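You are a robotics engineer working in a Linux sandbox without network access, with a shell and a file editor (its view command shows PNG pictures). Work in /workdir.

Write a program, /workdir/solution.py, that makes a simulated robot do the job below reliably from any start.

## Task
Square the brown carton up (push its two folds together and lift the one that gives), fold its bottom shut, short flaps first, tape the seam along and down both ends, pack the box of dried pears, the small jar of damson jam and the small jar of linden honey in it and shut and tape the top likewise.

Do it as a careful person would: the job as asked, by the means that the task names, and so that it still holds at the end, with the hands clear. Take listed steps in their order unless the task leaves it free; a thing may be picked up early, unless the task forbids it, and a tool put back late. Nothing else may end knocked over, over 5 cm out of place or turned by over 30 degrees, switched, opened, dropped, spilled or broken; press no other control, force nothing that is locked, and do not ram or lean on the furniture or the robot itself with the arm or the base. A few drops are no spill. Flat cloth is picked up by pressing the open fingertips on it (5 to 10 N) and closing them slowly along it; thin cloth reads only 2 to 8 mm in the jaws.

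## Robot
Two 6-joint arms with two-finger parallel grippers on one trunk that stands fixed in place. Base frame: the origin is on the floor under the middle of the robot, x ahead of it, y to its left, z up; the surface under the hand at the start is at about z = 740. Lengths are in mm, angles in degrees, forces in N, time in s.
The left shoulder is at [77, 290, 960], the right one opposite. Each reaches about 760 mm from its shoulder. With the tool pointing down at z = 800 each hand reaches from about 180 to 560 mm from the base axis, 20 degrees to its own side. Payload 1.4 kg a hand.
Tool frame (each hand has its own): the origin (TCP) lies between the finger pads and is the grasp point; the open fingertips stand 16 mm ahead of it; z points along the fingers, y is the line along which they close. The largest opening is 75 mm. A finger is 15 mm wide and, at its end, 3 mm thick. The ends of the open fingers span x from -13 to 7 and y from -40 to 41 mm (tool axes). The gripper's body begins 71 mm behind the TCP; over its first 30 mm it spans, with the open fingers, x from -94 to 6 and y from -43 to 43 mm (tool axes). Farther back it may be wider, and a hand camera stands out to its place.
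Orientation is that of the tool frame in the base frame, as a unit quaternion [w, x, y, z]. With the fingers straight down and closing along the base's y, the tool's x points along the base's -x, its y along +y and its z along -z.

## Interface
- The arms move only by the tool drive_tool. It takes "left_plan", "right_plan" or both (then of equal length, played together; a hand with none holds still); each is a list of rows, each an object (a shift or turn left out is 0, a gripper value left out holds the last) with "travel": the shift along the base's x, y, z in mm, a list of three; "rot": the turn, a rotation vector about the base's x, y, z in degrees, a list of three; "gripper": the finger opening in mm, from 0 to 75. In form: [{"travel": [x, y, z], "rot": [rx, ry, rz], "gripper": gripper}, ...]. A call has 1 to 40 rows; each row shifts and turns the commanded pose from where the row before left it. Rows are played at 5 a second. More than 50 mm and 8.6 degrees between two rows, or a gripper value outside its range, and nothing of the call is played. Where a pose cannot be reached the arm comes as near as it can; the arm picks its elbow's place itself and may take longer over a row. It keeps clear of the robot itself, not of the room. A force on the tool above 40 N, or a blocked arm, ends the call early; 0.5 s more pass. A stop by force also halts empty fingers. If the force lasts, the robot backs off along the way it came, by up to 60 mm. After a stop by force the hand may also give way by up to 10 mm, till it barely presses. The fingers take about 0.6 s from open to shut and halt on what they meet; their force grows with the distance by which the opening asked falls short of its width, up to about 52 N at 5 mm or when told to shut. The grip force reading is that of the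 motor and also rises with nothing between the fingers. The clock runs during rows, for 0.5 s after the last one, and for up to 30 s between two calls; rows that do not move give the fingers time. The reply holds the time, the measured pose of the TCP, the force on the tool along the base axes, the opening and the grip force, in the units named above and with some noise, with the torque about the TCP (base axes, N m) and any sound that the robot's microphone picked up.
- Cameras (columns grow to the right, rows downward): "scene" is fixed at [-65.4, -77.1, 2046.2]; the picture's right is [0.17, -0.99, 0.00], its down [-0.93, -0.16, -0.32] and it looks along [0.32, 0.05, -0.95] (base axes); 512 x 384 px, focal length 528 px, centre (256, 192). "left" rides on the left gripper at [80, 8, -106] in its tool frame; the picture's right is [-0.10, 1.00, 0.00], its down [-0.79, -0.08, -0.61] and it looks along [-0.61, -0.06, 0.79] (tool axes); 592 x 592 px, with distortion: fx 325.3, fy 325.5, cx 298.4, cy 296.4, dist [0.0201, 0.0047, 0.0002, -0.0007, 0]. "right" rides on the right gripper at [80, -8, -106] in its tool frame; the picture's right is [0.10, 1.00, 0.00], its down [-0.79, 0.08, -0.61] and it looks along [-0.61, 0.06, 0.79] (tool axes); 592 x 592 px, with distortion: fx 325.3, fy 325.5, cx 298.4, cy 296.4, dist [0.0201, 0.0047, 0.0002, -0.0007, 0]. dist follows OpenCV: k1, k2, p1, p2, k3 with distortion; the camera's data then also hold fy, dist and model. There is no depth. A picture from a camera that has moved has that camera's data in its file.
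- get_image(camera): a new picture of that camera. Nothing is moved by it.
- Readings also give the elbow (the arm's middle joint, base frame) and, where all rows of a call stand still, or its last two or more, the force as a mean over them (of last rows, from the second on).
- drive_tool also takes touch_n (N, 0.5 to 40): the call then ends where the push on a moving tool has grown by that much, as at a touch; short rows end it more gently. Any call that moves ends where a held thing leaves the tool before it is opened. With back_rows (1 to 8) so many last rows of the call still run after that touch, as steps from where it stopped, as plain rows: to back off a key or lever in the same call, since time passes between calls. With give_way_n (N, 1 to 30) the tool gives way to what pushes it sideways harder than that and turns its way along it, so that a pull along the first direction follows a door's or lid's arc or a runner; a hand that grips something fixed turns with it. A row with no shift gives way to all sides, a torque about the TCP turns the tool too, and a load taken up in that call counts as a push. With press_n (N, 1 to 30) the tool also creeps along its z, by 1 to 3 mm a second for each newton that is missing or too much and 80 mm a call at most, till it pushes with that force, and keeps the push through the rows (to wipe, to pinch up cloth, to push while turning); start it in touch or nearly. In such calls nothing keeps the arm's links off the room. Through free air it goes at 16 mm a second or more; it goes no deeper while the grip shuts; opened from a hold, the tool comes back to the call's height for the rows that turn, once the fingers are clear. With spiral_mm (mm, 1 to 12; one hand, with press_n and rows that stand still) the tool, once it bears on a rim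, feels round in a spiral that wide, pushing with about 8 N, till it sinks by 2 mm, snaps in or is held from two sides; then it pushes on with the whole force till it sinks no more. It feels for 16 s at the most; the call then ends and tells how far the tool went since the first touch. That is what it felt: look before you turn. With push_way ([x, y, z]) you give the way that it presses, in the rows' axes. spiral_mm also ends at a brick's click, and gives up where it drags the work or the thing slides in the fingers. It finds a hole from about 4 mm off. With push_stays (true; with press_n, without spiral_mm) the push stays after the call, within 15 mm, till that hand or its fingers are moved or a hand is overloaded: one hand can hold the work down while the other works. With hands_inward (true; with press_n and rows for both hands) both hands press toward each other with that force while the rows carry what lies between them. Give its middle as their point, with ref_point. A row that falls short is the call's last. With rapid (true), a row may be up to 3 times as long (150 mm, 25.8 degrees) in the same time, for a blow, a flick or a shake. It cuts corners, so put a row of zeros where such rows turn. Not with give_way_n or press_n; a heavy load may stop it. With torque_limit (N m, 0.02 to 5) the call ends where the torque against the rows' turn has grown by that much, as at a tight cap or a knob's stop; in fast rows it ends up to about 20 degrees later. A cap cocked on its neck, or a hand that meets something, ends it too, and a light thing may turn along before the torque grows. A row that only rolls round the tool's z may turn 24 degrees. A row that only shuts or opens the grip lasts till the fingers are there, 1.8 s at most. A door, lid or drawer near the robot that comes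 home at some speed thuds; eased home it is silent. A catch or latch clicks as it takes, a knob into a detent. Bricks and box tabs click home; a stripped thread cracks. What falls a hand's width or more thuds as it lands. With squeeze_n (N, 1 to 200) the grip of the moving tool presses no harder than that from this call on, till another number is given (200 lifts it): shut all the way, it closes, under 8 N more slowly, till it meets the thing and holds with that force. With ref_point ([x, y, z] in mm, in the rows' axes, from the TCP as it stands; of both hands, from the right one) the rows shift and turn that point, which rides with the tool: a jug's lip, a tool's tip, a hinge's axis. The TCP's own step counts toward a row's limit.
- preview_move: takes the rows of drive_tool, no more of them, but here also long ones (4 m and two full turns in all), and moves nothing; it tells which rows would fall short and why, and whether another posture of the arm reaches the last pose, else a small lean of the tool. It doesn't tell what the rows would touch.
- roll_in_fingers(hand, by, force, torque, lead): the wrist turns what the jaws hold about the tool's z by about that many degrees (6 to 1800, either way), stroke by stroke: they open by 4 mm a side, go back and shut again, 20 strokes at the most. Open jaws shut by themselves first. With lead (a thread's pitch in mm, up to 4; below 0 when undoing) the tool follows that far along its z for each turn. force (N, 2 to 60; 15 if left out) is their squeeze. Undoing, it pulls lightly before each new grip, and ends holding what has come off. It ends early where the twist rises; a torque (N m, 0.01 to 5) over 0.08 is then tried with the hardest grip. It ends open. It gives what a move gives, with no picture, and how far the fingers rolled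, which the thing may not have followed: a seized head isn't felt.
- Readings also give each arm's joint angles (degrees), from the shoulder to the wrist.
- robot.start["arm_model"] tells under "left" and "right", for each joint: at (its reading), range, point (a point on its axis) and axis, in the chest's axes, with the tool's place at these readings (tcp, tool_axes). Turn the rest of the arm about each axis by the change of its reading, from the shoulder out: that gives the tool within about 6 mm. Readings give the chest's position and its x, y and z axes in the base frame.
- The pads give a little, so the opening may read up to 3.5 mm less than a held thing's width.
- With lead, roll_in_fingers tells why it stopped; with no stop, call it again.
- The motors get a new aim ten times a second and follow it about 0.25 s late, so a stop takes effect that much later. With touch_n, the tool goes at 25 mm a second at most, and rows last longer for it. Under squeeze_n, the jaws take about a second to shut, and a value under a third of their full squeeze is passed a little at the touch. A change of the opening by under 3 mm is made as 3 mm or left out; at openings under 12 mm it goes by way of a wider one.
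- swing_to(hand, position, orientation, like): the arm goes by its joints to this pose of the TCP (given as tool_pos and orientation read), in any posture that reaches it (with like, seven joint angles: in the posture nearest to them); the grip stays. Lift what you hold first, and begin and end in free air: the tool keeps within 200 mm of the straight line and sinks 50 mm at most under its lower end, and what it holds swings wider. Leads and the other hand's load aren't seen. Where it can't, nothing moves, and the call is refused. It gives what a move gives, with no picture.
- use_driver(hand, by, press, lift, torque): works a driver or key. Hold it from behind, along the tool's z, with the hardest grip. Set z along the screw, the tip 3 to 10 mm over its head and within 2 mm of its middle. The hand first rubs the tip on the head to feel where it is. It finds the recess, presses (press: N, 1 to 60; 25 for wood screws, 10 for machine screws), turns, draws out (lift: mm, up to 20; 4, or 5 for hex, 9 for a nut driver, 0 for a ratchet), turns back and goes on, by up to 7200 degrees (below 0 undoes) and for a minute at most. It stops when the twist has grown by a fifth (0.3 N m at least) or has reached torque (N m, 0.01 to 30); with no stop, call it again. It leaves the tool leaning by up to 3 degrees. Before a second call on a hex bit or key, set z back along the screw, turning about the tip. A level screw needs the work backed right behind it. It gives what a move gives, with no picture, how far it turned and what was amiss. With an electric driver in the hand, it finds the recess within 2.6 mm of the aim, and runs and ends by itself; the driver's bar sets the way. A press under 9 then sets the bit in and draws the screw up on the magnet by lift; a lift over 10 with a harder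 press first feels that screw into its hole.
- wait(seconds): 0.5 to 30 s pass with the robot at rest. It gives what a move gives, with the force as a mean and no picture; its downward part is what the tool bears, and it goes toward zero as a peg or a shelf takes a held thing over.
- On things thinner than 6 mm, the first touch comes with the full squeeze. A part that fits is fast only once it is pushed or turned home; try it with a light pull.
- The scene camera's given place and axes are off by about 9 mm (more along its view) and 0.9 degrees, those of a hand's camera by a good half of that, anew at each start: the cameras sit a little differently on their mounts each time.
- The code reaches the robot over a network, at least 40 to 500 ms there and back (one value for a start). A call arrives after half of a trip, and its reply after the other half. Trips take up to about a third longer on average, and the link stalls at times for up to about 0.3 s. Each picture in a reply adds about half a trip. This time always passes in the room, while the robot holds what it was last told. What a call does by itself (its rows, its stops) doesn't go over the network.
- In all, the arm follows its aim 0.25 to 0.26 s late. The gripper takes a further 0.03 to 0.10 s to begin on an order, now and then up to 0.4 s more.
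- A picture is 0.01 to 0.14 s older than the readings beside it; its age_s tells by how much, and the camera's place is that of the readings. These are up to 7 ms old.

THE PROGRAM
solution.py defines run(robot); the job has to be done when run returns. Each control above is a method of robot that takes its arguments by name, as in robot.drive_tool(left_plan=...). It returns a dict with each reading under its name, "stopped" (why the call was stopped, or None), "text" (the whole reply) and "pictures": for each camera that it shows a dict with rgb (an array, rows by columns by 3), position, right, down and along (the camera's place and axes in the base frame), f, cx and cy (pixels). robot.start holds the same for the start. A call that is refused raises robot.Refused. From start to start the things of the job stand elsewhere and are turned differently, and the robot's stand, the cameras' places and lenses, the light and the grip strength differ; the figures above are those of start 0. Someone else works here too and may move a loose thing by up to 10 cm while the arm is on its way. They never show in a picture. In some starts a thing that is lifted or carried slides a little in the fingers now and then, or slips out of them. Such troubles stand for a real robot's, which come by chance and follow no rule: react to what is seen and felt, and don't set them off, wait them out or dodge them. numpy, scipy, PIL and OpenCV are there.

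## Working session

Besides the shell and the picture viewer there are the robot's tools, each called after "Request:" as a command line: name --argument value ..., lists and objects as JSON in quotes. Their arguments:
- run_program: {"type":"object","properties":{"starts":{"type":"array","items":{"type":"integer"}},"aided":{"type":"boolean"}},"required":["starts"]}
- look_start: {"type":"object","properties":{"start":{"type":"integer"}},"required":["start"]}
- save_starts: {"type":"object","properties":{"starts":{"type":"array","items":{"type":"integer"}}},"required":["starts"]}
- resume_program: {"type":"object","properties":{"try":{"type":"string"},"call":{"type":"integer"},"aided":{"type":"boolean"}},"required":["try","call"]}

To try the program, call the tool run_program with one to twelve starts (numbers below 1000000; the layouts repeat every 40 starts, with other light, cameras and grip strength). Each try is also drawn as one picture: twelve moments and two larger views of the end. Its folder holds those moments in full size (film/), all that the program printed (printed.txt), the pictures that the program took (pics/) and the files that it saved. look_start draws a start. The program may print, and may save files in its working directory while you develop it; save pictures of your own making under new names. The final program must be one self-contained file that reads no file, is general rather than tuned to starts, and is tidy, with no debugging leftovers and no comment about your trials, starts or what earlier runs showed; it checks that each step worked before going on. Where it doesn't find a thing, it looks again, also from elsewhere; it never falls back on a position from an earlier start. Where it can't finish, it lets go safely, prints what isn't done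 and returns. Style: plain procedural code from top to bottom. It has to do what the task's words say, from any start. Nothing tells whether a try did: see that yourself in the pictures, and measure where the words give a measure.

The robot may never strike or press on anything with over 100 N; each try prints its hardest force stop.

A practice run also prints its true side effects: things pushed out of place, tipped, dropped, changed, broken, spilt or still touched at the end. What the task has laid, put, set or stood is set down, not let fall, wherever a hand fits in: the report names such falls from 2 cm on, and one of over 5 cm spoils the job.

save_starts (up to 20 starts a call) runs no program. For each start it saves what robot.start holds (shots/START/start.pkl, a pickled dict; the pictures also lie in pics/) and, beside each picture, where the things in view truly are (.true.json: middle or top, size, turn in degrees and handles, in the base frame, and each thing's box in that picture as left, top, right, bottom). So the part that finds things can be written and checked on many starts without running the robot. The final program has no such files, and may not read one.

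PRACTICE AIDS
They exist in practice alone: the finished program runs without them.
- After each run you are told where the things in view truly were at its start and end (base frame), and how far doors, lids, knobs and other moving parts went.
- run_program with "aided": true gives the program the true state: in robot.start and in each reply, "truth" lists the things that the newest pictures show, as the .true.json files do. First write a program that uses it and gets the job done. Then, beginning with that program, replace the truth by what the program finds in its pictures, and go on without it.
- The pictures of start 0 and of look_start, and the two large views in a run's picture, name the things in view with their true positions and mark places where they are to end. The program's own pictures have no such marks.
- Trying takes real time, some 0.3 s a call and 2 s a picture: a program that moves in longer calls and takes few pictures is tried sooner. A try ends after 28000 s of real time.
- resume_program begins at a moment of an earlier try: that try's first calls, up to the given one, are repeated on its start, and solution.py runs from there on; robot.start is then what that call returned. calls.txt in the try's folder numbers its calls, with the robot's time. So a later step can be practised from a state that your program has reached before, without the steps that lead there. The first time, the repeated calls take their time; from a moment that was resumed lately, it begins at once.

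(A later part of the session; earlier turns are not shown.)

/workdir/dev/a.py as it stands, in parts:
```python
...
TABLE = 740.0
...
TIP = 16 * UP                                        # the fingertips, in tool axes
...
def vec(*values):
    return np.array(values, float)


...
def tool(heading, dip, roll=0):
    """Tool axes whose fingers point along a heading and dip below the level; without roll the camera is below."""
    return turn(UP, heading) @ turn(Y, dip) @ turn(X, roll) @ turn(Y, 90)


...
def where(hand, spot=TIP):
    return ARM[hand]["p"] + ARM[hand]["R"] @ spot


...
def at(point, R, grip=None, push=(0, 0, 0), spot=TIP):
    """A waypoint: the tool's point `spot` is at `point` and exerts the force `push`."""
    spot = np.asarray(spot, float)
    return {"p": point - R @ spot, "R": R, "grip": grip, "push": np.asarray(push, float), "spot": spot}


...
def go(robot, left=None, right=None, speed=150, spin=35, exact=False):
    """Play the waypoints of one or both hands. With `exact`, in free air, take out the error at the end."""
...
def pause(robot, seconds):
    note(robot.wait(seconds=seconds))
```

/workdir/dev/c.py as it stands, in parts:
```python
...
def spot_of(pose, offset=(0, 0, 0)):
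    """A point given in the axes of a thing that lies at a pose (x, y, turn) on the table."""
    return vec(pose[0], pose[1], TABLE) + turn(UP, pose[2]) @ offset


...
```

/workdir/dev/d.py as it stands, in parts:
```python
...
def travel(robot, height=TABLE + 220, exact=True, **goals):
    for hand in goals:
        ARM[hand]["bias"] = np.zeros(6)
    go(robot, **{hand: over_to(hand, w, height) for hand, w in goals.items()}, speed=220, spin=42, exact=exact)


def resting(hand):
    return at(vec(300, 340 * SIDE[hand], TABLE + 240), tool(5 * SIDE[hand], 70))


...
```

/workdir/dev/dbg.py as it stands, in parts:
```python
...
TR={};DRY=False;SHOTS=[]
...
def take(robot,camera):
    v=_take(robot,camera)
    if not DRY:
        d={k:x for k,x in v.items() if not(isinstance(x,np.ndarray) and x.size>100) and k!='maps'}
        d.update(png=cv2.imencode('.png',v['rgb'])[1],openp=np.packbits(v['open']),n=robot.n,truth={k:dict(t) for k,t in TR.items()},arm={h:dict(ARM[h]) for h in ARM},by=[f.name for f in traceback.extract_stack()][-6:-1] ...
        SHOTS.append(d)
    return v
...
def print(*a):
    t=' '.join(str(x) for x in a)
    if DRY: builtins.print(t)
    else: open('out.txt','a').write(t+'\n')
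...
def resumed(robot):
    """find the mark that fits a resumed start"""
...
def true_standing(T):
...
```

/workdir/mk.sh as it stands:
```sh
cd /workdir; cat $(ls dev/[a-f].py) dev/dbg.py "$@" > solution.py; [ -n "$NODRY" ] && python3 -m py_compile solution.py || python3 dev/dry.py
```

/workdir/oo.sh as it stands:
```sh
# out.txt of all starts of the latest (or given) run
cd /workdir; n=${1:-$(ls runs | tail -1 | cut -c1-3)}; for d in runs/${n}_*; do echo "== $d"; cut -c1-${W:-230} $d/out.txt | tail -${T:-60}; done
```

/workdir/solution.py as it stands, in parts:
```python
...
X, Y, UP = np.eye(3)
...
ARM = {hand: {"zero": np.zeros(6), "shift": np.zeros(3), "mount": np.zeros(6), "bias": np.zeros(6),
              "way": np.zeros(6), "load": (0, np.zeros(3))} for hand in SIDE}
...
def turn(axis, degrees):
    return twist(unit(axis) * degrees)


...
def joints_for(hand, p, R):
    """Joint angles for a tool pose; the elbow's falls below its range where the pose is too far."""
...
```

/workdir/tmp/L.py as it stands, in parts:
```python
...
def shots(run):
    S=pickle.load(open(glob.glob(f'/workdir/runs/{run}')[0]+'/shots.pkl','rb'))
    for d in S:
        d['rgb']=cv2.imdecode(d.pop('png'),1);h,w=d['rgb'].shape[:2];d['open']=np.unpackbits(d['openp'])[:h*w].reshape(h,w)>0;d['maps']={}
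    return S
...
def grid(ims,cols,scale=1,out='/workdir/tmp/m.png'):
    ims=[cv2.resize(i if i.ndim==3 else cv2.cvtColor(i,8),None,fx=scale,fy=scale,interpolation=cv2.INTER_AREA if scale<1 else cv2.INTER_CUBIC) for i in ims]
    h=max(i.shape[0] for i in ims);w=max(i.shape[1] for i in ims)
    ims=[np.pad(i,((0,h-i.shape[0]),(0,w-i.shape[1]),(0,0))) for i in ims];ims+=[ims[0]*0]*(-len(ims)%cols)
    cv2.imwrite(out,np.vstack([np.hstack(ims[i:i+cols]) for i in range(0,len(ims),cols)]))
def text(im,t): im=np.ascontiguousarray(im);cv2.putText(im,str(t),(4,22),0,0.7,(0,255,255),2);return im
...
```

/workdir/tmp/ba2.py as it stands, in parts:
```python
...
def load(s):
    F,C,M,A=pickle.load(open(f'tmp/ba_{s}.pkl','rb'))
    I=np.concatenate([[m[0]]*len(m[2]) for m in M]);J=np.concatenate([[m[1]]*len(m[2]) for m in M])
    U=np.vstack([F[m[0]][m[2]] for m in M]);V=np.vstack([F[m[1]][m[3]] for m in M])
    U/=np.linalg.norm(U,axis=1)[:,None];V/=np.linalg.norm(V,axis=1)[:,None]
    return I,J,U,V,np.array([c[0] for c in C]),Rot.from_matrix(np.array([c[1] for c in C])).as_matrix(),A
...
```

Request:
resume_program --try "065_start4" --call 257 --aided true

```text
start 4: the program ran to its end; ended at 694 s after 81 calls; force stops 0; side effects: none; picture: runs/066_start4/film.png
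truly, at the start (base frame, mm): brown carton middle [523.0, -143.0, 742.0], turned -105.0 degrees; box of dried pears middle [673.0, 13.0, 770.0], turned -91.0 degrees; brown carton inside top [480.0, -131.0, 813.0], turned -105.0 degrees; small jar of damson jam middle [579.0, 44.0, 776.0], turned 55.0 degrees; small jar of linden honey middle [430.0, 24.0, 776.0], turned -134.0 degrees; brown carton back bottom flap middle [404.0, -256.0, 751.0], turned to 0.0 degrees (shut 90.0, open 0.0); brown carton front bottom flap middle [440.0, -121.0, 742.0], turned to 0.0 degrees (shut 90.0, open 0.0); brown carton left bottom flap middle [451.0, -93.0, 748.0], turned to 0.0 degrees (shut 90.0, open 0.0); brown carton right bottom flap middle [400.0, -286.0, 744.0], turned to -0.0 degrees (shut 90.0, open 0.0); brown carton back wall middle [487.0, -278.0, 751.0], turned to 178.0 degrees (shut 90.0, open 0.0); brown carton left wall middle [531.0, -114.0, 748.0], turned to 2.0 degrees (shut 90.0, open 0.0); folded green t-shirt middle [527.0, 640.0, 771.0], turned -89.0 degrees; brown carton back top flap middle [571.0, -300.0, 751.0], turned to 0.0 degrees (shut 90.0, open 0.0); brown carton left top flap middle [611.0, -135.0, 748.0], turned to 0.0 degrees (shut 90.0, open 0.0); brown carton front top flap middle [607.0, -165.0, 742.0], turned to 0.0 degrees (shut 90.0, open 0.0); folded blue t-shirt middle [530.0, 645.0, 750.0], turned -91.0 degrees
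truly, at the end (base frame, mm): brown carton middle [344.0, -82.0, 861.0], turned -45.0 degrees; box of dried pears middle [469.0, 293.0, 770.0], turned -101.0 degrees; brown carton inside top [395.0, -31.0, 906.0], turned -45.0 degrees; small jar of damson jam middle [377.0, 249.0, 776.0], turned 72.0 degrees; brown carton left bottom flap middle [349.0, 13.0, 908.0], turned to 90.0 degrees (shut 90.0, open 0.0); brown carton back bottom flap middle [425.0, -9.0, 912.0], turned to 90.3 degrees (shut 90.0, open 0.0); brown carton front bottom flap middle [370.0, -56.0, 912.0], turned to 90.3 degrees (shut 90.0, open 0.0); brown carton left wall middle [325.0, 39.0, 861.0], turned to 87.5 degrees (shut 90.0, open 0.0); brown carton right bottom flap middle [445.0, -79.0, 908.0], turned to 90.0 degrees (shut 90.0, open 0.0); brown carton back wall middle [450.0, 16.0, 861.0], turned to 92.5 degrees (shut 90.0, open 0.0); brown carton right wall middle [469.0, -105.0, 861.0], turned to 87.5 degrees (shut 90.0, open 0.0); brown carton left top flap middle [325.0, 39.0, 779.0], turned to 1.2 degrees (shut 90.0, open 0.0); brown carton back top flap middle [450.0, 16.0, 775.0], turned to 0.5 degrees (shut 90.0, open 0.0); brown carton front top flap middle [344.0, -82.0, 775.0], turned to 0.0 degrees (shut 90.0, open 0.0); red tape gun middle [438.0, -456.0, 769.0], turned 54.0 degrees
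truly, parts that move: brown carton back bottom flap turns from 90 (shut) to 0 (open) degrees: 0 at the start, -1.5 to 90.3 on the way, 90.3 at the end; brown carton front bottom flap turns from 90 (shut) to 0 (open) degrees: 0 at the start, -1.5 to 90.3 on the way, 90.3 at the end; brown carton left bottom flap turns from 90 (shut) to 0 (open) degrees: 0 at the start, 0 to 113.1 on the way, 90 at the end; brown carton right bottom flap turns from 90 (shut) to 0 (open) degrees: -0 at the start, -0 to 107.1 on the way, 90 at the end; brown carton back wall turns from 90 (shut) to 0 (open) degrees: 178 at the start, 92.5 to 178 on the way, 92.5 at the end; brown carton left wall turns from 90 (shut) to 0 (open) degrees: 2 at the start, 2 to 87.5 on the way, 87.5 at the end; brown carton back top flap turns from 90 (shut) to 0 (open) degrees: 0 at the start, -1.7 to 2.3 on the way, 0.5 at the end; brown carton left top flap turns from 90 (shut) to 0 (open) degrees: 0 at the start, 0 to 1.3 on the way, 1.2 at the end
```

```bash
cd /workdir; W=200 ./oo.sh; cd tmp; python3 - <<'E'
from L import *
S=shots('066*');print([(i,s['camera'],s['n']) for i,s in enumerate(S)])
grid([text(s['rgb'][:,:,::-1],i) for i,s in enumerate(S)],4,0.62)
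E
```

```text
== runs/066_start4
resumed 065_start4/mark_w.pkl
266 moved {'name': 'red tape gun', 'centre': [439.0, -457.0, 782.0], 'size': [307.0, 125.0, 58.0], 'yaw': 53.0, 'tilt': 1, 'foot_top_z': [752.0, 813.0], 'handles': [[397.0, -542.0, 783.0]]} L e3,0,3 F
274 laid [ 435.4 -454.9   54.1] {'name': 'red tape gun', 'centre': [440.0, -456.0, 769.0], 'size': [307.0, 125.0, 58.0], 'yaw': 54.0, 'tilt': 0, 'foot_top_z': [740.0, 798.0], 'handles': [[399.0, -542.
283 took [ 430.5 -450.7   53.9] {'name': 'red tape gun', 'centre': [439.0, -455.0, 769.0], 'size': [307.0, 125.0, 58.0], 'yaw': 53.0, 'tilt': 0, 'foot_top_z': [740.0, 798.0], 'handles': [[397.0, -540.
285 raised (array([ 148.5, -110.4,   11.2]), array([ 60.9, -17.6,  -0.7])) [ 62.9 -18.    4.8] L e4,0,3 F-1,-1,-1 g75 R e-1,1,1 F4,-3,-2 g22 C[371, -113, 861] y-51 t90 Kb52 fb52 lb88 rb88 lw87
MARK x call 298 t=599 C[371, -113, 861] y-51 t90 Kb52 fb52 lb88 rb88 lw87
300 held L e-2,0,0 F0,0,19 g55 R e-3,3,0 F2,-1,-3 g22 C[371, -113, 861] y-51 t90 Kb89 fb90 lb90 rb90 lw87
   ! 303 heard: rip
303 r (array([117.1,  -0.7, -52.5]), array([ 60.8, -15.5,  -0. ])) L e0,-4,2 F0,0,18 g55 R e0,-1,1 F6,-4,-3 g22 C[371, -113, 861] y-51 t90 Kb89 fb90 lb90 rb90 lw87
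304 r (array([ 83.1,  -2.5, -51.6]), array([ 62.4, -13.5,  -0.5])) L e5,-8,4 F-1,0,14 g55 R e-23,23,2 F6,-4,-5 g22 C[353, -91, 861] y-45 t90 Kb89 fb90 lb90 rb90 lw87
305 r (array([ 71.4,  -8.3, -25.8]), array([ 63.2, -13.1,  -1.5])) L e5,-8,4 F-1,2,15 g55 R e-35,29,-1 F2,-4,-7 g22 C[344, -83, 861] y-45 t90 Kb88 fb90 lb90 rb90 lw87
306 r (array([ 21.1, -24. ,  19.5]), array([ 65.3, -10.7,  -2.4])) L e5,-8,4 F0,1,15 g55 R e-80,57,19 F1,1,-6 g22 C[344, -82, 861] y-45 t90 Kb89 fb90 lb90 rb90 lw87
307 r (array([ 17.9, -35.4,  13. ]), array([ 65.4, -12.5,  -2.4])) L e4,-9,4 F1,-1,15 g55 R e-87,48,3 F3,1,-1 g22 C[344, -82, 861] y-45 t90 Kb89 fb90 lb90 rb90 lw87
308 r (array([ 31. , -30.1,  12.6]), array([ 63.8, -14.2,  -2.5])) L e4,-8,2 F1,-1,16 g55 R e-68,33,-1 F3,-1,5 g22 C[344, -82, 861] y-45 t90 Kb89 fb90 lb90 rb90 lw87
309 r (array([ 35.7, -12.9,  13. ]), array([ 63.8, -14.5,  -2.8])) L e3,-7,3 F-1,0,17 g55 R e-29,14,-1 F2,-1,5 g22 C[344, -82, 861] y-45 t90 Kb89 fb90 lb90 rb90 lw87
   ! 310 heard: snap, rip
310 r (array([21.9, -3.4, 13.6]), array([ 64. , -14.9,  -2.7])) L e2,-7,2 F0,0,17 g55 R e-8,4,0 F3,-1,4 g22 C[345, -82, 861] y-45 t90 Kb89 fb90 lb90 rb90 lw87
311 reheld L e-1,0,-2 F0,-1,17 g0 R e-8,4,0 F3,0,4 g22 C[344, -82, 861] y-45 t90 Kb90 fb90 lb90 rb90 lw87
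   ! 312 heard: rip
312 r (array([ 2.2,  0. , 16.2]), array([ 64.5, -15.4,  -4.6])) L e0,-1,-2 F0,-1,16 g0 R e-5,6,2 F1,1,4 g22 C[344, -82, 861] y-45 t90 Kb90 fb90 lb90 rb90 lw87
   ! 313 heard: rip
313 r (array([-34.4,   4.4,  18.1]), array([ 66.3, -14.9,  -5.8])) L e0,-1,-2 F0,0,16 g0 R e0,6,4 F1,-2,6 g22 C[344, -82, 861] y-45 t90 Kb90 fb90 lb90 rb90 lw87
   ! 314 heard: rip, rip
314 r (array([-72.1,   2.1,  17.4]), array([ 65.9, -14.7,  -7.2])) L e0,-1,-2 F-1,0,17 g0 R e0,3,3 F0,-4,3 g22 C[344, -82, 861] y-45 t90 Kb90 fb90 lb90 rb90 lw87
   ! 315 heard: rip
315 r (array([-101.5,    0.1,   17.6]), array([ 66.5, -13.4,  -7.4])) L e0,-1,-2 F0,0,16 g0 R e-1,1,4 F0,-3,3 g22 C[344, -82, 861] y-45 t90 Kb90 fb90 lb90 rb90 lw87
316 r (array([-103.1,   -3. ,   16.9]), array([ 66.3, -13.5,  -7.1])) L e0,-1,-1 F0,-1,17 g0 R e2,-7,5 F1,-4,3 g22 C[344, -82, 861] y-45 t90 Kb90 fb90 lb90 rb90 lw87
317 r (array([-92.4, -15.6,  16.5]), array([ 68.1, -14.4,  -7.6])) L e-3,1,-3 F0,-1,19 g0 R e3,-28,11 F1,-2,1 g22 C[344, -82, 861] y-45 t90 Kb90 fb90 lb90 rb90 lw87
318 r (array([-70.9, -36.3,  16.7]), array([ 68.2, -14. ,  -8.2])) L e-13,4,-3 F1,0,20 g0 R e1,-58,25 F0,1,1 g22 C[344, -82, 861] y-45 t90 Kb90 fb90 lb90 rb90 lw87
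319 r (array([-57.9, -46. ,  15.6]), array([ 68.6, -15.4,  -8.7])) L e-20,5,-3 F-1,-1,22 g0 R e2,-74,46 F-1,2,3 g22 C[344, -82, 861] y-45 t90 Kb90 fb90 lb90 rb90 lw87
320 r (array([-49.3, -51.4,  14.4]), array([ 68.6, -15.1,  -8.4])) L e-21,5,-3 F-1,-1,22 g0 R e4,-84,68 F-2,1,7 g22 C[344, -82, 861] y-45 t90 Kb90 fb90 lb90 rb90 lw87
321 r (array([-80.7, -24.7,  12. ]), array([ 68.6, -16.4,  -7.7])) L e-12,0,-2 F0,0,15 g0 R e8,-48,66 F1,-5,6 g22 C[344, -82, 861] y-45 t90 Kb90 fb90 lb90 rb90 lw87
   ! 322 heard: rip
322 parted L e-10,0,-1 F-1,0,16 g0 R e-1,5,2 F1,1,-6 g22 C[344, -82, 861] y-45 t90 Kb90 fb90 lb90 rb90 lw87
   ! 324 heard: snap
333 {'name': 'red tape gun', 'centre': [438.0, -456.0, 769.0], 'size': [307.0, 125.0, 58.0], 'yaw': 54.0, 'tilt': 0, 'foot_top_z': [740.0, 798.0], 'handles': [[397.0, -541.0, 769.0]]} L e1,-2,9 F0,1,-
seen [397.7 -31.  -45.7] 86 [89.1 96.3 98.4 85.7] true [397. -33. -45.] 87.75425743410493 [90.3 90.  90.3 90. ] False
MARK y call 338 t=693 C[344, -82, 861] y-45 t90 Kb90 fb90 lb90 rb90 lw87
END call 338 t=693 cpu=3
[(0, 'right', 261), (1, 'right', 274), (2, 'right', 277), (3, 'left', 288), (4, 'right', 289), (5, 'left', 292), (6, 'right', 293), (7, 'left', 296), (8, 'right', 297), (9, 'left', 336), (10, 'right', 337)]
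```

View /workdir/tmp/m.png

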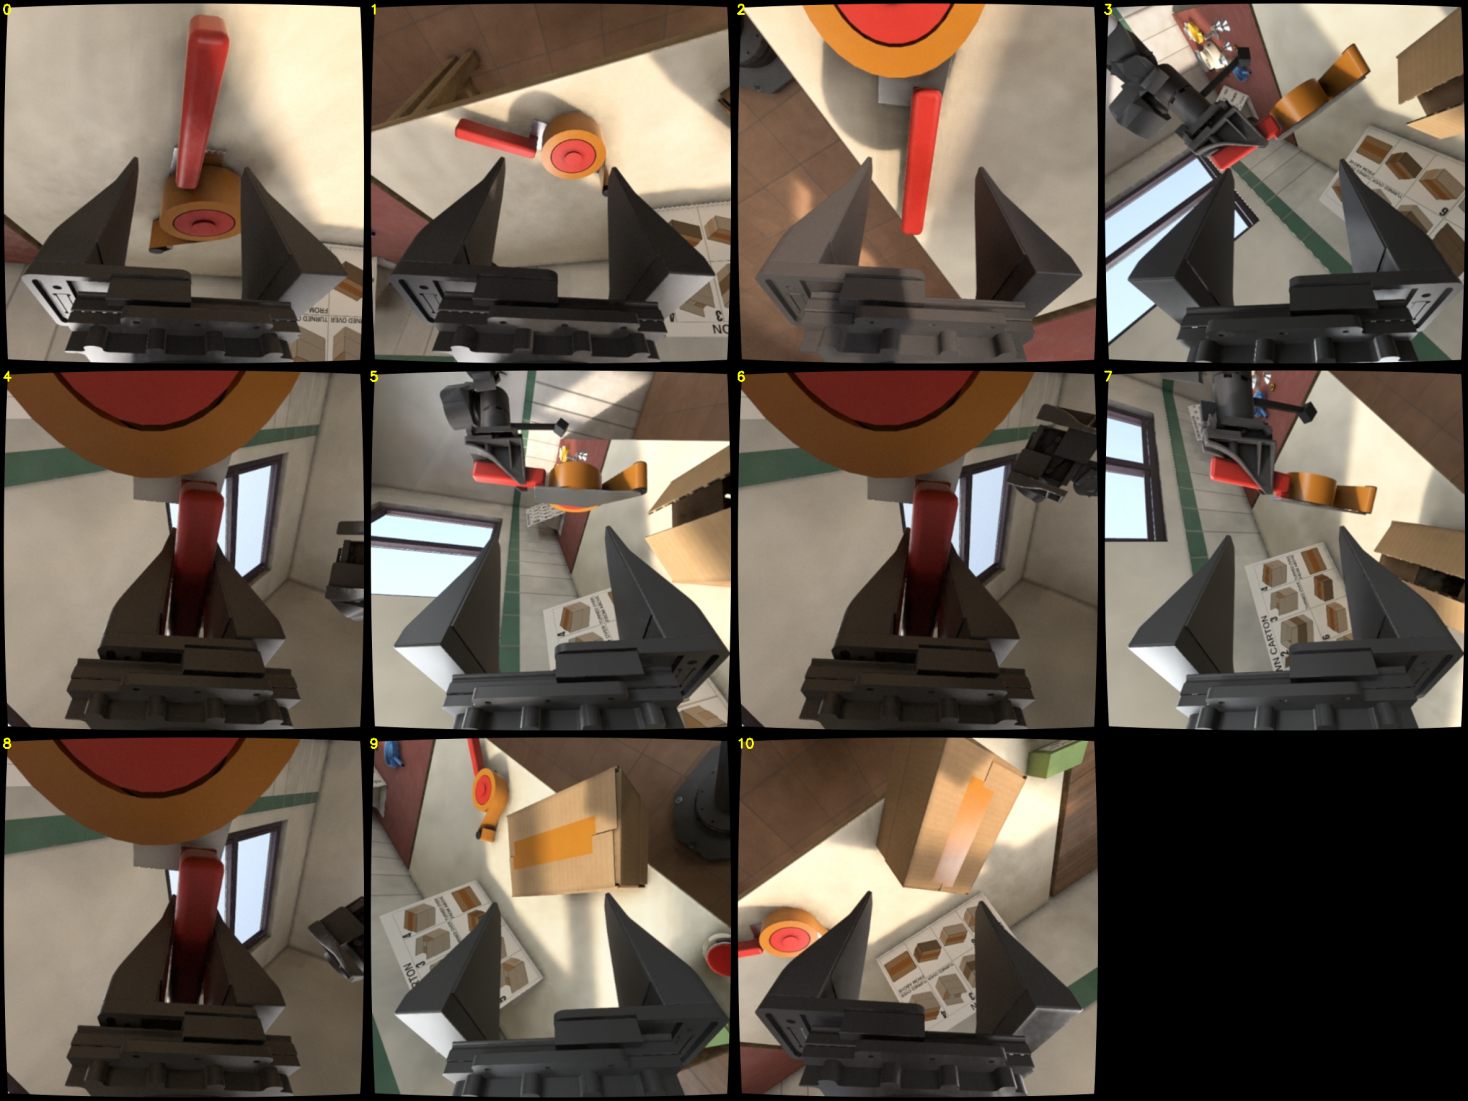

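```bash
cd /workdir/tmp; cat > fr.py <<'E'
from L import *
# fr.py RUN first last psi : wrench readings in carton axes and joint leads
r,a,b,psi=sys.argv[1:5];W=turn(UP,float(psi))
for n,name,rep,A in pickle.load(open(glob.glob(f'../runs/{r}*')[0]+'/log.pkl','rb')):
    if int(a)<=n<=int(b) and 'time_s' in rep:
        o=[]
        for h in ARM:
            lead=joints_for(h,*A[h]['aim'])-np.delete(rep[h+'_joint angles'],2)
            o+=[h[0],'F',W.T@rep[h+'_wrist_force'],'T',W.T@rep[h+'_wrist_torque']*10,'lead',lead]
        print(n,'%.1f'%rep['time_s'],*o)
E
python3 fr.py 066 299 310 -51; ls ../runs/040_start1; grep -n "def main" -A40 ../runs/040_start1/solution.py | cut -c1-200
```

```text
299 603.7 l F [0.  1.  1.9] T [-0.5  1.1 -0.1] lead [ 0.2  1.2  0.9 -1.2  0.5 -0.9] r F [ 1.7  1.7 -3.2] T [-0.3  0.6 -0.3] lead [ 0.4 -2.3 -0.9 -3.3 -1.7 -1.1]
300 607.6 l F [ 0.2  0.5 18.7] T [-2.9 -1.   0.1] lead [ 0.1  6.8  5.4 17.4  1.3 -1. ] r F [ 1.9  1.3 -3.3] T [-0.7  1.1 -0.5] lead [ 0.4 -2.3 -0.9 -3.3 -1.7 -1.1]
301 610.7 l F [ 0.3  0.1 17.5] T [-2.6 -1.1 -0.1] lead [ 0.   6.8  5.4 17.5  1.3 -1. ] r F [-0.  -0.2 -3. ] T [-0.5 -0.1 -0.5] lead [-0.  -0.2 -0.5 -4.5 -1.5  1.4]
302 612.0 l F [-0.3 -0.  18.3] T [-2.6 -1.2 -0.2] lead [ 0.   6.8  5.4 17.5  1.3 -1. ] r F [-3.6 -2.5 -3.9] T [-0.3 -0.2 -0.4] lead [ 0.1 -0.3 -2.3 -4.2 -1.3  1.3]
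303 613.8 l F [-0.3 -0.1 17.9] T [-2.5 -0.7  0. ] lead [ 0.   6.4  4.9 16.1  1.1 -1. ] r F [ 7.1  1.7 -2.6] T [-1.5 -5.2  0.9] lead [ 1.9 -3.   0.4 -1.1 -3.1  4.7]
304 614.8 l F [-0.6 -0.3 14.5] T [-2.1 -0.6  0.2] lead [ 0.1  5.6  4.2 13.5  0.7 -1. ] r F [ 6.4  2.3 -5.1] T [ 1.4 -9.5 -1.3] lead [ 1.9 -2.7  0.5  3.5 -7.9  8.3]
305 616.3 l F [-2.  -0.1 15.1] T [-1.6 -0.7 -0.2] lead [ 0.1  5.5  4.2 13.7  0.7 -1. ] r F [ 4.6 -0.7 -7.4] T [  0.9 -10.4  -0.3] lead [ 1.8 -3.  -2.3  4.1 -7.7  7.2]
306 617.9 l F [-0.7  1.  14.8] T [-2.  -0.3  0.4] lead [ 0.1  5.5  4.2 13.8  0.7 -1. ] r F [-0.4  1.3 -6.5] T [ 0.9 -2.1 -0.4] lead [ 0.5 -2.6 -2.2  0.4 -3.1  2.6]
307 619.9 l F [ 1.4 -0.1 15.1] T [-1.8 -0.8  0. ] lead [-0.   5.6  4.5 15.5  0.9 -1. ] r F [ 1.5  2.9 -1.2] T [ 1.   3.7 -0.2] lead [ 0.8 -2.   0.5 -1.   1.5 -2.3]
308 621.8 l F [ 1.4  0.4 16.2] T [-1.9 -1.7  0.1] lead [-0.   5.7  5.  19.   1.1 -1. ] r F [2.8 1.7 5. ] T [-1.9  9.7  0.4] lead [ 0.5 -0.5  0.9 -2.6  4.3 -6.4]
309 623.9 l F [-0.8 -0.8 16.9] T [-1.9 -1.9  0.3] lead [-0.   5.9  5.2 19.4  1.2 -1. ] r F [2.2 1.4 5.2] T [-3.6  6.7  0.6] lead [ 0.7 -0.2  1.6 -1.1  2.9 -4.3]
310 626.0 l F [ 0.1 -0.1 17. ] T [-3.6 -2.2  0.2] lead [-0.1  5.9  5.2 19.2  1.2 -1.3] r F [2.5 2.2 3.6] T [-2.5  2.5  0.6] lead [ 1.1 -0.2  1.7  1.9  1.3 -2. ]
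calls.txt
film
film.png
log.pkl
mark_m.pkl
out.txt
pics
printed.txt
s01_lift_s.png
s02_w105_s.png
s03_w120_s.png
s04_w135_s.png
s05_free_s.png
solution.py
267:def main(robot):
268-    k=restore(robot,'039_start1/mark_m.pkl')
269-    K=[vec(415,-73,0),turn(UP,-46)];A=ARM['right']
270-    P=lambda x,y,z:K[0]+K[1]@vec(x,y,z)
271-    roller=k['roller'];Rg=k['Rg']
272-    U=lambda t:K[1]@turn(Y,t)@turn(X,90)@Rg.T
273-    def rp(): return K[1].T@(A['p']+A['R']@roller-K[0])
274-    Lh=K[1]@tool(0,40,0)
275-    def mv(s,z,t,fs=0,fz=0,hold=True,**kw):
276-        go(robot,right=at(P(s,0,z),U(t),spot=roller,push=K[1]@vec(fs,0,fz)),left=at(P(-60,0,918),Lh,spot=TIP,push=K[1]@vec(-0.7*fs,0,-19)) if hold else None,speed=40,spin=20,**kw)
277-        print(s,z,t,rp().round(),K[1].T@A['force'],K[1].T@ARM['left']['force'],tr())
278-    mv(25,926,60,0,0)
279-    mv(25,960,60)
280-    snap(robot,'lift',('scene',))
281-    mv(140,950,90)
282-    mv(135,895,105)
283-    for t in(105,120,135):
284-        mv(125,895,t)
285-        mv(116,895,t,-4)
286-        mv(116,895,t,-8)
287-        snap(robot,'w%d'%t,('scene',))
288-        mv(116,895,t,0)
289-    mv(116,895,135,-7)
290-    mv(116,860,135,-7)
291-    mv(116,860,135,0)
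292-    mv(160,900,110,0)
293-    go(robot,left=[at(P(-60,0,918),Lh,spot=TIP),at(P(-80,0,975),Lh,spot=TIP)])
294-    snap(robot,'free',('scene',))
295-    mark(robot,'m',K=K,Rg=Rg,roller=roller)
```

```bash
cd /workdir/tmp; cat ../runs/040_start1/out.txt | cut -c1-130 | head -24; cat ../runs/041_start1/out.txt | cut -c1-130 | head -40
```

```text
25 926 60 [ 30.  -5. 926.] [-0.5  1.8 -4.1] [-0.6  0.3 17.4] C[360, -121, 861] y-46 t90 Kb90 fb90 lb90 rb90 ft2 rt0 Kw92 lw87 rw87
25 960 60 [ 29.   5. 965.] [-0.7 -1.6 -6.4] [-0.1 -0.3 16.9] C[360, -121, 861] y-46 t90 Kb90 fb90 lb90 rb90 ft2 rt0 Kw92 lw87 rw87
192 lift C[360, -121, 861] y-46 t90 Kb90 fb90 lb90 rb90 ft2 rt0 Kw92 lw87 rw87
   ! 193 heard: snap
140 950 90 [147.   2. 952.] [-3.6 -2.5 -7.2] [-1.1  0.1 17. ] C[360, -121, 861] y-46 t90 Kb90 fb90 lb90 rb90 ft2 rt0 Kw92 lw87 rw8
135 895 105 [141.   3. 897.] [-0.   0.8 -2.6] [-0.6  0.4 16.1] C[360, -121, 861] y-46 t90 Kb90 fb90 lb90 rb90 ft1 rt0 Kw92 lw87 rw
125 895 105 [133.   3. 894.] [ 4.1  3.1 -2.1] [-0.4  0.4 16.8] C[360, -121, 861] y-46 t90 Kb90 fb90 lb90 rb90 ft1 rt0 Kw92 lw87 rw
116 895 105 [113.   1. 897.] [ 7.5  2.5 -2.1] [-1.2 -0.1 16.5] C[361, -120, 861] y-45 t90 Kb90 fb90 lb90 rb90 ft1 rt0 Kw92 lw87 rw
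   ! 197 heard: rip
116 895 105 [101.   2. 899.] [10.3  3.9 -3.2] [-1.1  0.5 14.2] C[362, -115, 863] y-43 t90 Kb90 fb90 lb90 rb90 ft1 rt0 Kw92 lw87 rw
198 w105 C[362, -115, 863] y-43 t90 Kb90 fb90 lb90 rb90 ft1 rt0 Kw92 lw87 rw87
116 895 105 [113.   4. 898.] [ 3.   0.3 -2.9] [ 1.1  0.4 17.3] C[364, -117, 861] y-42 t90 Kb90 fb90 lb90 rb90 ft1 rt0 Kw92 lw87 rw
125 895 120 [130.   3. 893.] [-4.8 -2.1 -4.6] [ 0.3  1.3 16.2] C[364, -117, 861] y-42 t90 Kb90 fb90 lb90 rb90 ft1 rt0 Kw92 lw87 rw
116 895 120 [108.   3. 898.] [ 8.3  2.7 -4.6] [-1.4 -0.  15.9] C[364, -117, 861] y-42 t90 Kb90 fb90 lb90 rb90 ft1 rt0 Kw92 lw87 rw
116 895 120 [104.   2. 900.] [10.5  2.7 -3.3] [-1.9 -0.5 13.3] C[363, -116, 862] y-42 t90 Kb90 fb90 lb90 rb90 ft1 rt0 Kw92 lw87 rw
203 w120 C[362, -115, 863] y-42 t90 Kb90 fb90 lb90 ft1 rt0 Kw92 lw87 rw87
116 895 120 [113.   3. 897.] [ 2.7  3.4 -3.6] [ 0.1 -0.2 16.4] C[364, -116, 861] y-42 t90 Kb90 fb90 lb90 ft1 rt0 Kw92 lw87 rw87
125 895 135 [129.   3. 894.] [-5.6 -2.1 -4.6] [-0.6  0.5 16.9] C[364, -117, 861] y-42 t90 Kb90 fb90 lb90 ft1 rt0 Kw92 lw87 rw87
116 895 135 [108.   2. 898.] [ 6.7  2.7 -4.1] [ 0.5  0.1 16. ] C[364, -116, 861] y-42 t90 Kb90 fb90 lb90 ft1 rt0 Kw92 lw87 rw87
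116 895 135 [103.   1. 900.] [ 8.8  2.2 -4.5] [-0.4 -0.3 14.4] C[362, -115, 864] y-42 t90 Kb90 fb90 lb90 ft1 rt0 Kw92 lw87 rw87
208 w135 C[362, -115, 864] y-42 t90 Kb90 fb90 lb90 rb90 ft1 rt0 Kw92 lw87 rw87
116 895 135 [113.   3. 894.] [ 3.7  2.1 -5.5] [ 0.9  1.2 15.9] C[364, -116, 861] y-42 t90 Kb90 fb90 lb90 rb90 ft1 rt0 Kw92 lw87 rw
116 895 135 [106.   2. 898.] [ 9.3  2.3 -4.7] [-1.1  0.3 14.8] C[364, -116, 861] y-42 t90 Kb90 fb90 lb90 rb90 ft1 rt0 Kw92 lw87 rw
   ! 211 heard: rip
180 900 105 [188.   3. 904.] [-5.1 -3.1 -6.2] [ 0.   0.1 -2.4] C[363, -114, 861] y-42 t90 Kb90 fb90 lb90 ft1 rt0 Kw92 lw87 rw87
   ! 217 heard: snap
200 900 105 [208.   3. 903.] [-5.7 -3.1 -6.3] [ 1.6 -0.  -1.6] C[363, -114, 861] y-42 t90 Kb90 fb90 lb90 ft1 rt0 Kw92 lw87 rw87
220 900 105 [228.   5. 904.] [-6.4 -2.1 -5.5] [ 0.6  0.5 -2.1] C[363, -114, 861] y-42 t90 Kb90 fb90 lb90 ft1 rt0 Kw92 lw87 rw87
140 960 80 [147.   5. 968.] [ 3.6  1.7 -1.9] [ 0.9 -0.1 19. ] C[363, -114, 861] y-42 t90 Kb90 fb90 lb90 ft1 rt0 Kw92 lw87 rw87
50 950 55 [ 48.   2. 956.] [ 0.7  3.2 -1.1] [ 0.4  0.3 19.5] C[363, -114, 861] y-42 t90 Kb90 fb90 lb90 ft1 rt0 Kw92 lw87 rw87
222 far C[363, -114, 861] y-42 t90 Kb90 fb90 lb90 rb90 ft1 rt0 Kw92 lw87 rw87
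   ! 223 heard: rip
50 926 55 [ 49.  -4. 923.] [ 0.3 -1.4  4.9] [-0.1  0.  20.1] C[363, -114, 861] y-42 t90 Kb90 fb90 lb90 rb90 ft1 rt0 Kw92 lw87 rw87
   ! 224 heard: rip
10 926 55 [  8.  -1. 924.] [ 1.3 -0.7  3.9] [ 0.1 -1.4 18.4] C[363, -114, 861] y-42 t90 Kb90 fb90 lb90 rb90 ft1 rt0 Kw92 lw87 rw87
   ! 225 heard: rip
-30 926 50 [-34.   2. 925.] [2.1 0.  4.7] [-0.2 -0.6 18.2] C[363, -114, 861] y-42 t90 Kb90 fb90 lb90 rb90 ft1 rt0 Kw92 lw87 rw87
   ! 226 heard: rip, rip
-70 926 40 [-73.   2. 925.] [ 2.1 -2.9  3.1] [-0.2 -1.3 19. ] C[363, -114, 861] y-42 t90 Kb90 fb90 lb90 rb90 ft1 rt0 Kw92 lw87 rw8
   ! 227 heard: rip
-100 926 30 [-103.    0.  925.] [ 3.  -1.6  3.1] [ 0.6 -0.5 18.3] C[363, -114, 861] y-42 t90 Kb90 fb90 lb90 rb90 ft1 rt0 Kw92 lw87
228 top C[363, -114, 861] y-42 t90 Kb90 fb90 lb90 rb90 Kt0 ft1 rt0 Kw92 rw87
MARK n call 228
-110 924 28 [-126.   -0.  893.] [ 2.2 -0.7 -3.2] [ 0.3 -0.8 19.7] C[363, -114, 861] y-42 t90 Kb90 fb90 lb90 rb90 Kt0 ft1 rt0 Kw92 
-116 918 28 [-117.   -9.  893.] [ 1.9 -1.1 -3.7] [-0.4 -0.3 19.1] C[363, -114, 861] y-42 t90 Kb90 fb90 lb90 rb90 Kt0 ft1 rt0 Kw92 
   ! 231 heard: rip
-116 905 28 [-113.   -9.  895.] [-2.9  1.1 -1.6] [ 0.5 -0.5 20.4] C[363, -114, 861] y-42 t90 Kb90 fb90 lb90 rb90 Kt0 ft1 rt0 Kw92 
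   ! 232 heard: rip
-116 885 28 [-113.   -9.  877.] [-4.5  1.1 -0.8] [ 0.8 -0.  20.7] C[363, -114, 861] y-42 t90 Kb90 fb90 lb90 rb90 Kt0 ft1 rt0 Kw92 
-116 862 28 [-113.  -10.  855.] [-5.   0.8 -2.3] [ 0.1 -0.3 20.4] C[363, -114, 861] y-42 t90 Kb90 fb90 lb90 rb90 Kt0 ft1 rt0 Kw92 
234 near C[363, -114, 861] y-42 t90 Kb90 fb90 lb90 rb90 Kt0 ft1 rt0 Kw92 rw87
-122 860 28 [-125.   -4.  854.] [ 1.7 -2.8 -2.8] [-0.6  0.  18.3] C[363, -114, 861] y-42 t90 Kb90 fb90 lb90 rb90 Kt0 ft1 rt0 Kw92 
-128 845 35 [-133.    4.  849.] [-2.4  3.  -3.8] [ 0.1  0.1 19.3] C[363, -114, 861] y-42 t90 Kb90 fb90 lb90 rb90 Kt0 ft1 rt0 Kw92 
-140 835 45 [-145.    7.  841.] [-3.5  3.3 -5.3] [-0.1 -0.3 19.3] C[363, -114, 861] y-42 t90 Kb90 fb90 lb90 rb90 Kt0 ft1 rt0 Kw92 
-155 830 55 [-159.    7.  839.] [-2.8  2.1 -4.4] [ 0.3 -0.8 18.7] C[363, -114, 861] y-42 t90 Kb90 fb90 lb90 rb90 Kt0 ft1 rt0 Kw92 
-175 830 65 [-178.    8.  840.] [-3.2  3.1 -3.3] [-0.1  0.  19.6] C[363, -114, 861] y-42 t90 Kb90 fb90 lb90 rb90 Kt0 ft1 rt0 Kw92 
   ! 240 right hand out of reach, approached as far as the arm can: row 9 (row 9: the arm would meet the other arm; short by 7.0 m
-200 960 70 [-190.    5.  893.] [ 0.5  0.2 -7.7] [ 0.7 -0.3 19.7] C[363, -114, 861] y-42 t90 Kb90 fb90 lb90 rb90 Kt0 ft1 rt0 Kw92 
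243 free C[363, -114, 861] y-42 t90 Kb90 fb90 lb90 rb90 ft1 rt0 Kw92 lw87 rw87
MARK m call 243
```

```bash
cd /workdir
cat > dev/x1.py <<'E'
def main(robot):
    k=resumed(robot);pose=k['pose']
    def P(): 
        if DRY: return pose
        take(robot,'scene');return true_standing(TR)[0]
    for dip,op,cp in((40,55,0),(56,55,0),(56,55,0.8),(68,55,0.8)):
        p=P();W=turn(UP,p[2])
        h=lambda z,d=0,f=0:at(spot_of(p,(-10,0,171+z)),tool(p[2],dip),op,W@vec(f,0,-d))
        r=lambda s,f=0:at(spot_of(p,(s,0,130)),tool(p[2]+135,30,90),0,W@vec(-f,0,0))
        travel(robot,TABLE+230,left=h(30),right=r(125))
        go(robot,left=[h(9,4),h(9,18)],right=r(108),speed=40)
        for f in(3,5,7,9,11,13):
            go(robot,left=h(9,18,cp*f),right=r(108,f),speed=30);pause(robot,0.7)
            d=W.T@((P()-p)*(1,1,0));print(dip,op,cp,f,'slid',d,W.T@(where('left')-spot_of(p)),W.T@ARM['left']['force'],W.T@ARM['right']['force'],TR['brown carton']['centre'][2])
            if d[0]<-5: break
        go(robot,left=h(9,18),right=[r(108),r(130)]);go(robot,left=[h(9),h(30)])
E
M=y ./mk.sh dev/x1.py
```

```text
dry left [ 7.  2. 68. -3. 42. -2.] [ 46.  33. 127.  78.  89.  46.] t=67
dry right [-1. -3. 49. 51. 19. -1.] [13. 57. 87. 81. 70. 46.] t=67
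```

Request:
resume_program --try "066_start4" --call 338 --aided true

```text
start 4: the program ran to its end; ended at 812 s after 98 calls; force stops 0; side effects: none; picture: runs/067_start4/film.png
truly, at the start (base frame, mm): brown carton middle [523.0, -143.0, 742.0], turned -105.0 degrees; box of dried pears middle [673.0, 13.0, 770.0], turned -91.0 degrees; brown carton inside top [480.0, -131.0, 813.0], turned -105.0 degrees; small jar of damson jam middle [579.0, 44.0, 776.0], turned 55.0 degrees; small jar of linden honey middle [430.0, 24.0, 776.0], turned -134.0 degrees; brown carton back bottom flap middle [404.0, -256.0, 751.0], turned to 0.0 degrees (shut 90.0, open 0.0); brown carton front bottom flap middle [440.0, -121.0, 742.0], turned to 0.0 degrees (shut 90.0, open 0.0); brown carton left bottom flap middle [451.0, -93.0, 748.0], turned to 0.0 degrees (shut 90.0, open 0.0); brown carton right bottom flap middle [400.0, -286.0, 744.0], turned to -0.0 degrees (shut 90.0, open 0.0); brown carton back wall middle [487.0, -278.0, 751.0], turned to 178.0 degrees (shut 90.0, open 0.0); brown carton left wall middle [531.0, -114.0, 748.0], turned to 2.0 degrees (shut 90.0, open 0.0); folded green t-shirt middle [527.0, 640.0, 771.0], turned -89.0 degrees; brown carton back top flap middle [571.0, -300.0, 751.0], turned to 0.0 degrees (shut 90.0, open 0.0); brown carton left top flap middle [611.0, -135.0, 748.0], turned to 0.0 degrees (shut 90.0, open 0.0); brown carton front top flap middle [607.0, -165.0, 742.0], turned to 0.0 degrees (shut 90.0, open 0.0); folded blue t-shirt middle [530.0, 645.0, 750.0], turned -91.0 degrees
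truly, at the end (base frame, mm): brown carton middle [327.0, -69.0, 861.0], turned -46.0 degrees; box of dried pears middle [469.0, 293.0, 770.0], turned -101.0 degrees; brown carton inside top [378.0, -19.0, 906.0], turned -46.0 degrees; small jar of damson jam middle [377.0, 249.0, 776.0], turned 72.0 degrees; brown carton right wall middle [452.0, -94.0, 861.0], turned to 87.5 degrees (shut 90.0, open 0.0); brown carton front bottom flap middle [353.0, -44.0, 912.0], turned to 90.3 degrees (shut 90.0, open 0.0); brown carton back bottom flap middle [408.0, 2.0, 912.0], turned to 90.3 degrees (shut 90.0, open 0.0); brown carton left bottom flap middle [333.0, 25.0, 908.0], turned to 90.0 degrees (shut 90.0, open 0.0); brown carton right bottom flap middle [428.0, -68.0, 908.0], turned to 90.0 degrees (shut 90.0, open 0.0); brown carton back wall middle [434.0, 27.0, 861.0], turned to 92.5 degrees (shut 90.0, open 0.0); brown carton right top flap middle [451.0, -94.0, 779.0], turned to 0.0 degrees (shut 90.0, open 0.0); brown carton left wall middle [309.0, 52.0, 861.0], turned to 87.5 degrees (shut 90.0, open 0.0); brown carton front top flap middle [328.0, -69.0, 775.0], turned to 1.5 degrees (shut 90.0, open 0.0); brown carton back top flap middle [434.0, 27.0, 775.0], turned to 0.5 degrees (shut 90.0, open 0.0); brown carton left top flap middle [310.0, 51.0, 779.0], turned to 1.1 degrees (shut 90.0, open 0.0); red tape gun middle [438.0, -456.0, 769.0], turned 54.0 degrees
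truly, parts that move: brown carton back bottom flap turns from 90 (shut) to 0 (open) degrees: 0 at the start, 0 to 90.3 on the way, 90.3 at the end; brown carton front bottom flap turns from 90 (shut) to 0 (open) degrees: 0 at the start, 0 to 90.3 on the way, 90.3 at the end; brown carton left bottom flap turns from 90 (shut) to 0 (open) degrees: 0 at the start, 0 to 90 on the way, 90 at the end; brown carton right bottom flap turns from 90 (shut) to 0 (open) degrees: -0 at the start, -0 to 90 on the way, 90 at the end; brown carton back wall turns from 90 (shut) to 0 (open) degrees: 178 at the start, 92.5 to 178 on the way, 92.5 at the end; brown carton left wall turns from 90 (shut) to 0 (open) degrees: 2 at the start, 2 to 87.5 on the way, 87.5 at the end; brown carton back top flap turns from 90 (shut) to 0 (open) degrees: 0 at the start, 0 to 5.8 on the way, 0.5 at the end; brown carton left top flap turns from 90 (shut) to 0 (open) degrees: 0 at the start, 0 to 1.3 on the way, 1.1 at the end
```

```bash
cd /workdir; W=160 ./oo.sh
```

```text
== runs/067_start4
resumed 066_start4/mark_y.pkl
40 55 0 3 slid [-0.4 -0.4  0. ] [-10.8  -4.5 178.4] [-0.4 -0.8 18.3] [ 8.4  2.3 -1.7] 861.0
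40 55 0 5 slid [-1.4 -0.7  0. ] [-10.8  -4.5 178.4] [-0.4  0.1 18.9] [ 8.8  2.1 -1. ] 861.0
40 55 0 7 slid [-3.2 -1.8  0. ] [-10.5  -3.8 178.7] [-1.3 -0.5 18.9] [ 8.3  0.5 -1.6] 861.0
40 55 0 9 slid [-4.6 -2.5  0. ] [ -9.8  -3.  179.4] [-1.1 -0.1 18.8] [10.3  1.7 -1.1] 861.0
40 55 0 11 slid [-26.5  -5.3   0. ] [ -9.4  -3.4 179.7] [-0.4  1.3 18.8] [ 8.   1.5 -0.8] 861.0
56 55 0 3 slid [0. 0. 0.] [-20.   -3.5 178.2] [-2.6 -1.4 22.4] [ 6.3  2.8 -1. ] 861.0
56 55 0 5 slid [0. 0. 0.] [-20.6  -3.6 177.6] [-2.8 -0.7 21.6] [ 7.   1.8 -1. ] 861.0
56 55 0 7 slid [-0.3 -0.4  0. ] [-21.   -3.6 177.4] [-3.9 -1.1 21.8] [ 9.1  1.  -1.2] 861.0
56 55 0 9 slid [-0.7 -0.   0. ] [-21.3  -3.6 177.9] [-3.2 -1.1 20.9] [12.1  1.  -0.4] 861.0
56 55 0 11 slid [-1.8  1.   0. ] [-22.2  -3.2 177.6] [-3.3 -1.4 23. ] [12.2  0.6 -1.4] 861.0
56 55 0 13 slid [-4.3  2.   0. ] [-25.6  -2.  176.8] [-3.4 -2.  22.3] [14.3  0.9 -1.3] 860.0
56 55 0.8 3 slid [-0.3 -0.4  0. ] [-18.   -0.7 179.8] [-3.8  1.  21.6] [ 7.4  1.3 -1.4] 861.0
56 55 0.8 5 slid [-0.3 -0.4  0. ] [-18.8  -1.5 179.3] [-5.7  1.1 21. ] [ 9.   1.4 -1.1] 861.0
56 55 0.8 7 slid [-0.3 -0.4  0. ] [-19.1  -0.7 178.9] [-6.4  0.2 22.2] [11.   1.9 -2.4] 861.0
56 55 0.8 9 slid [-0.3 -0.4  0. ] [-19.4  -1.2 178.6] [-8.8  0.4 21.2] [13.1  0.4 -2.3] 861.0
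56 55 0.8 11 slid [-0.3 -0.4  0. ] [-19.7  -1.2 178.2] [-10.5   0.5  21.7] [15.7  0.7 -1. ] 861.0
56 55 0.8 13 slid [-0.3 -0.4  0. ] [-20.   -0.8 177.9] [-12.9   0.3  21.6] [16.6 -0.1 -1.2] 861.0
68 55 0.8 3 slid [0. 0. 0.] [-15.   -2.  176.4] [-4.1 -0.2 20.6] [ 7.2  2.5 -0.6] 861.0
68 55 0.8 5 slid [0. 0. 0.] [-15.3  -2.  176.2] [-6.2  0.8 20.5] [ 6.8 -0.2 -0.3] 861.0
68 55 0.8 7 slid [0. 0. 0.] [-15.7  -1.7 176. ] [-6.2  0.6 20.2] [ 9.3  0.1 -0.8] 861.0
68 55 0.8 9 slid [0. 0. 0.] [-16.5  -1.7 175.7] [-8.3  2.5 21.8] [12.4  0.7 -1.5] 861.0
68 55 0.8 11 slid [0. 0. 0.] [-16.4  -1.3 175.6] [-9.1  2.7 22.7] [14.4 -0.4 -1.1] 861.0
68 55 0.8 13 slid [0. 0. 0.] [-16.7  -1.3 175.4] [-12.1   2.   21.8] [17.3  0.  -2.3] 861.0
END call 436 t=811 cpu=1
```

```bash
cd /workdir
cat > dev/x1.py <<'E'
def main(robot):
    k=resumed(robot);P=vec(420,-275,TABLE);travel(robot,left=resting('left'),right=at(P+40*UP,tool(0,80),0))
    for ty,tx,op in((38,0,0),(43,0,0),(47,0,0),(-25,0,0),(-36,0,0),(0,18,0),(0,28,0),(0,38,0),(25,25,0),(25,35,0),(35,25,0),(25,25,30)):
        R=turn(X,-tx)@tool(0,90-ty);sp=TIP+op/2*Y
        w=lambda z,*f:at(P+z*UP,R,op,f or (0,0,0),sp)
        go(robot,right=w(25));go(robot,right=[w(8),w(0,0,0,-3),w(0,0,0,-10)],speed=40);pause(robot,0.5);a=where('right',sp);o=[]
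        for f in(4,6,8,10):
            go(robot,right=w(0,0,-f,-10),speed=30);d=where('right',sp)-a;o+=['|',f,round(d[1]),ARM['right']['force'][1:]]
            if d[1]<-12: break
        print(ty,tx,op,*o)
        go(robot,right=[w(0,0,0,-5),w(0),w(25)],speed=50)
E
M=y ./mk.sh dev/x1.py
```

```text
run line 1408 main line 1449 go line 279 Trouble('the right hand cannot reach [ 428. -275.  779.]')
dry left [-12. -20.  77.  58.  42.  -7.] [  7.  18. 118.  78.  87.  46.] t=34
dry right [ -1.  -3.  42. -46.  70.  -3.] [ 13.  80. 151.  87.  92.  46.] t=34
```

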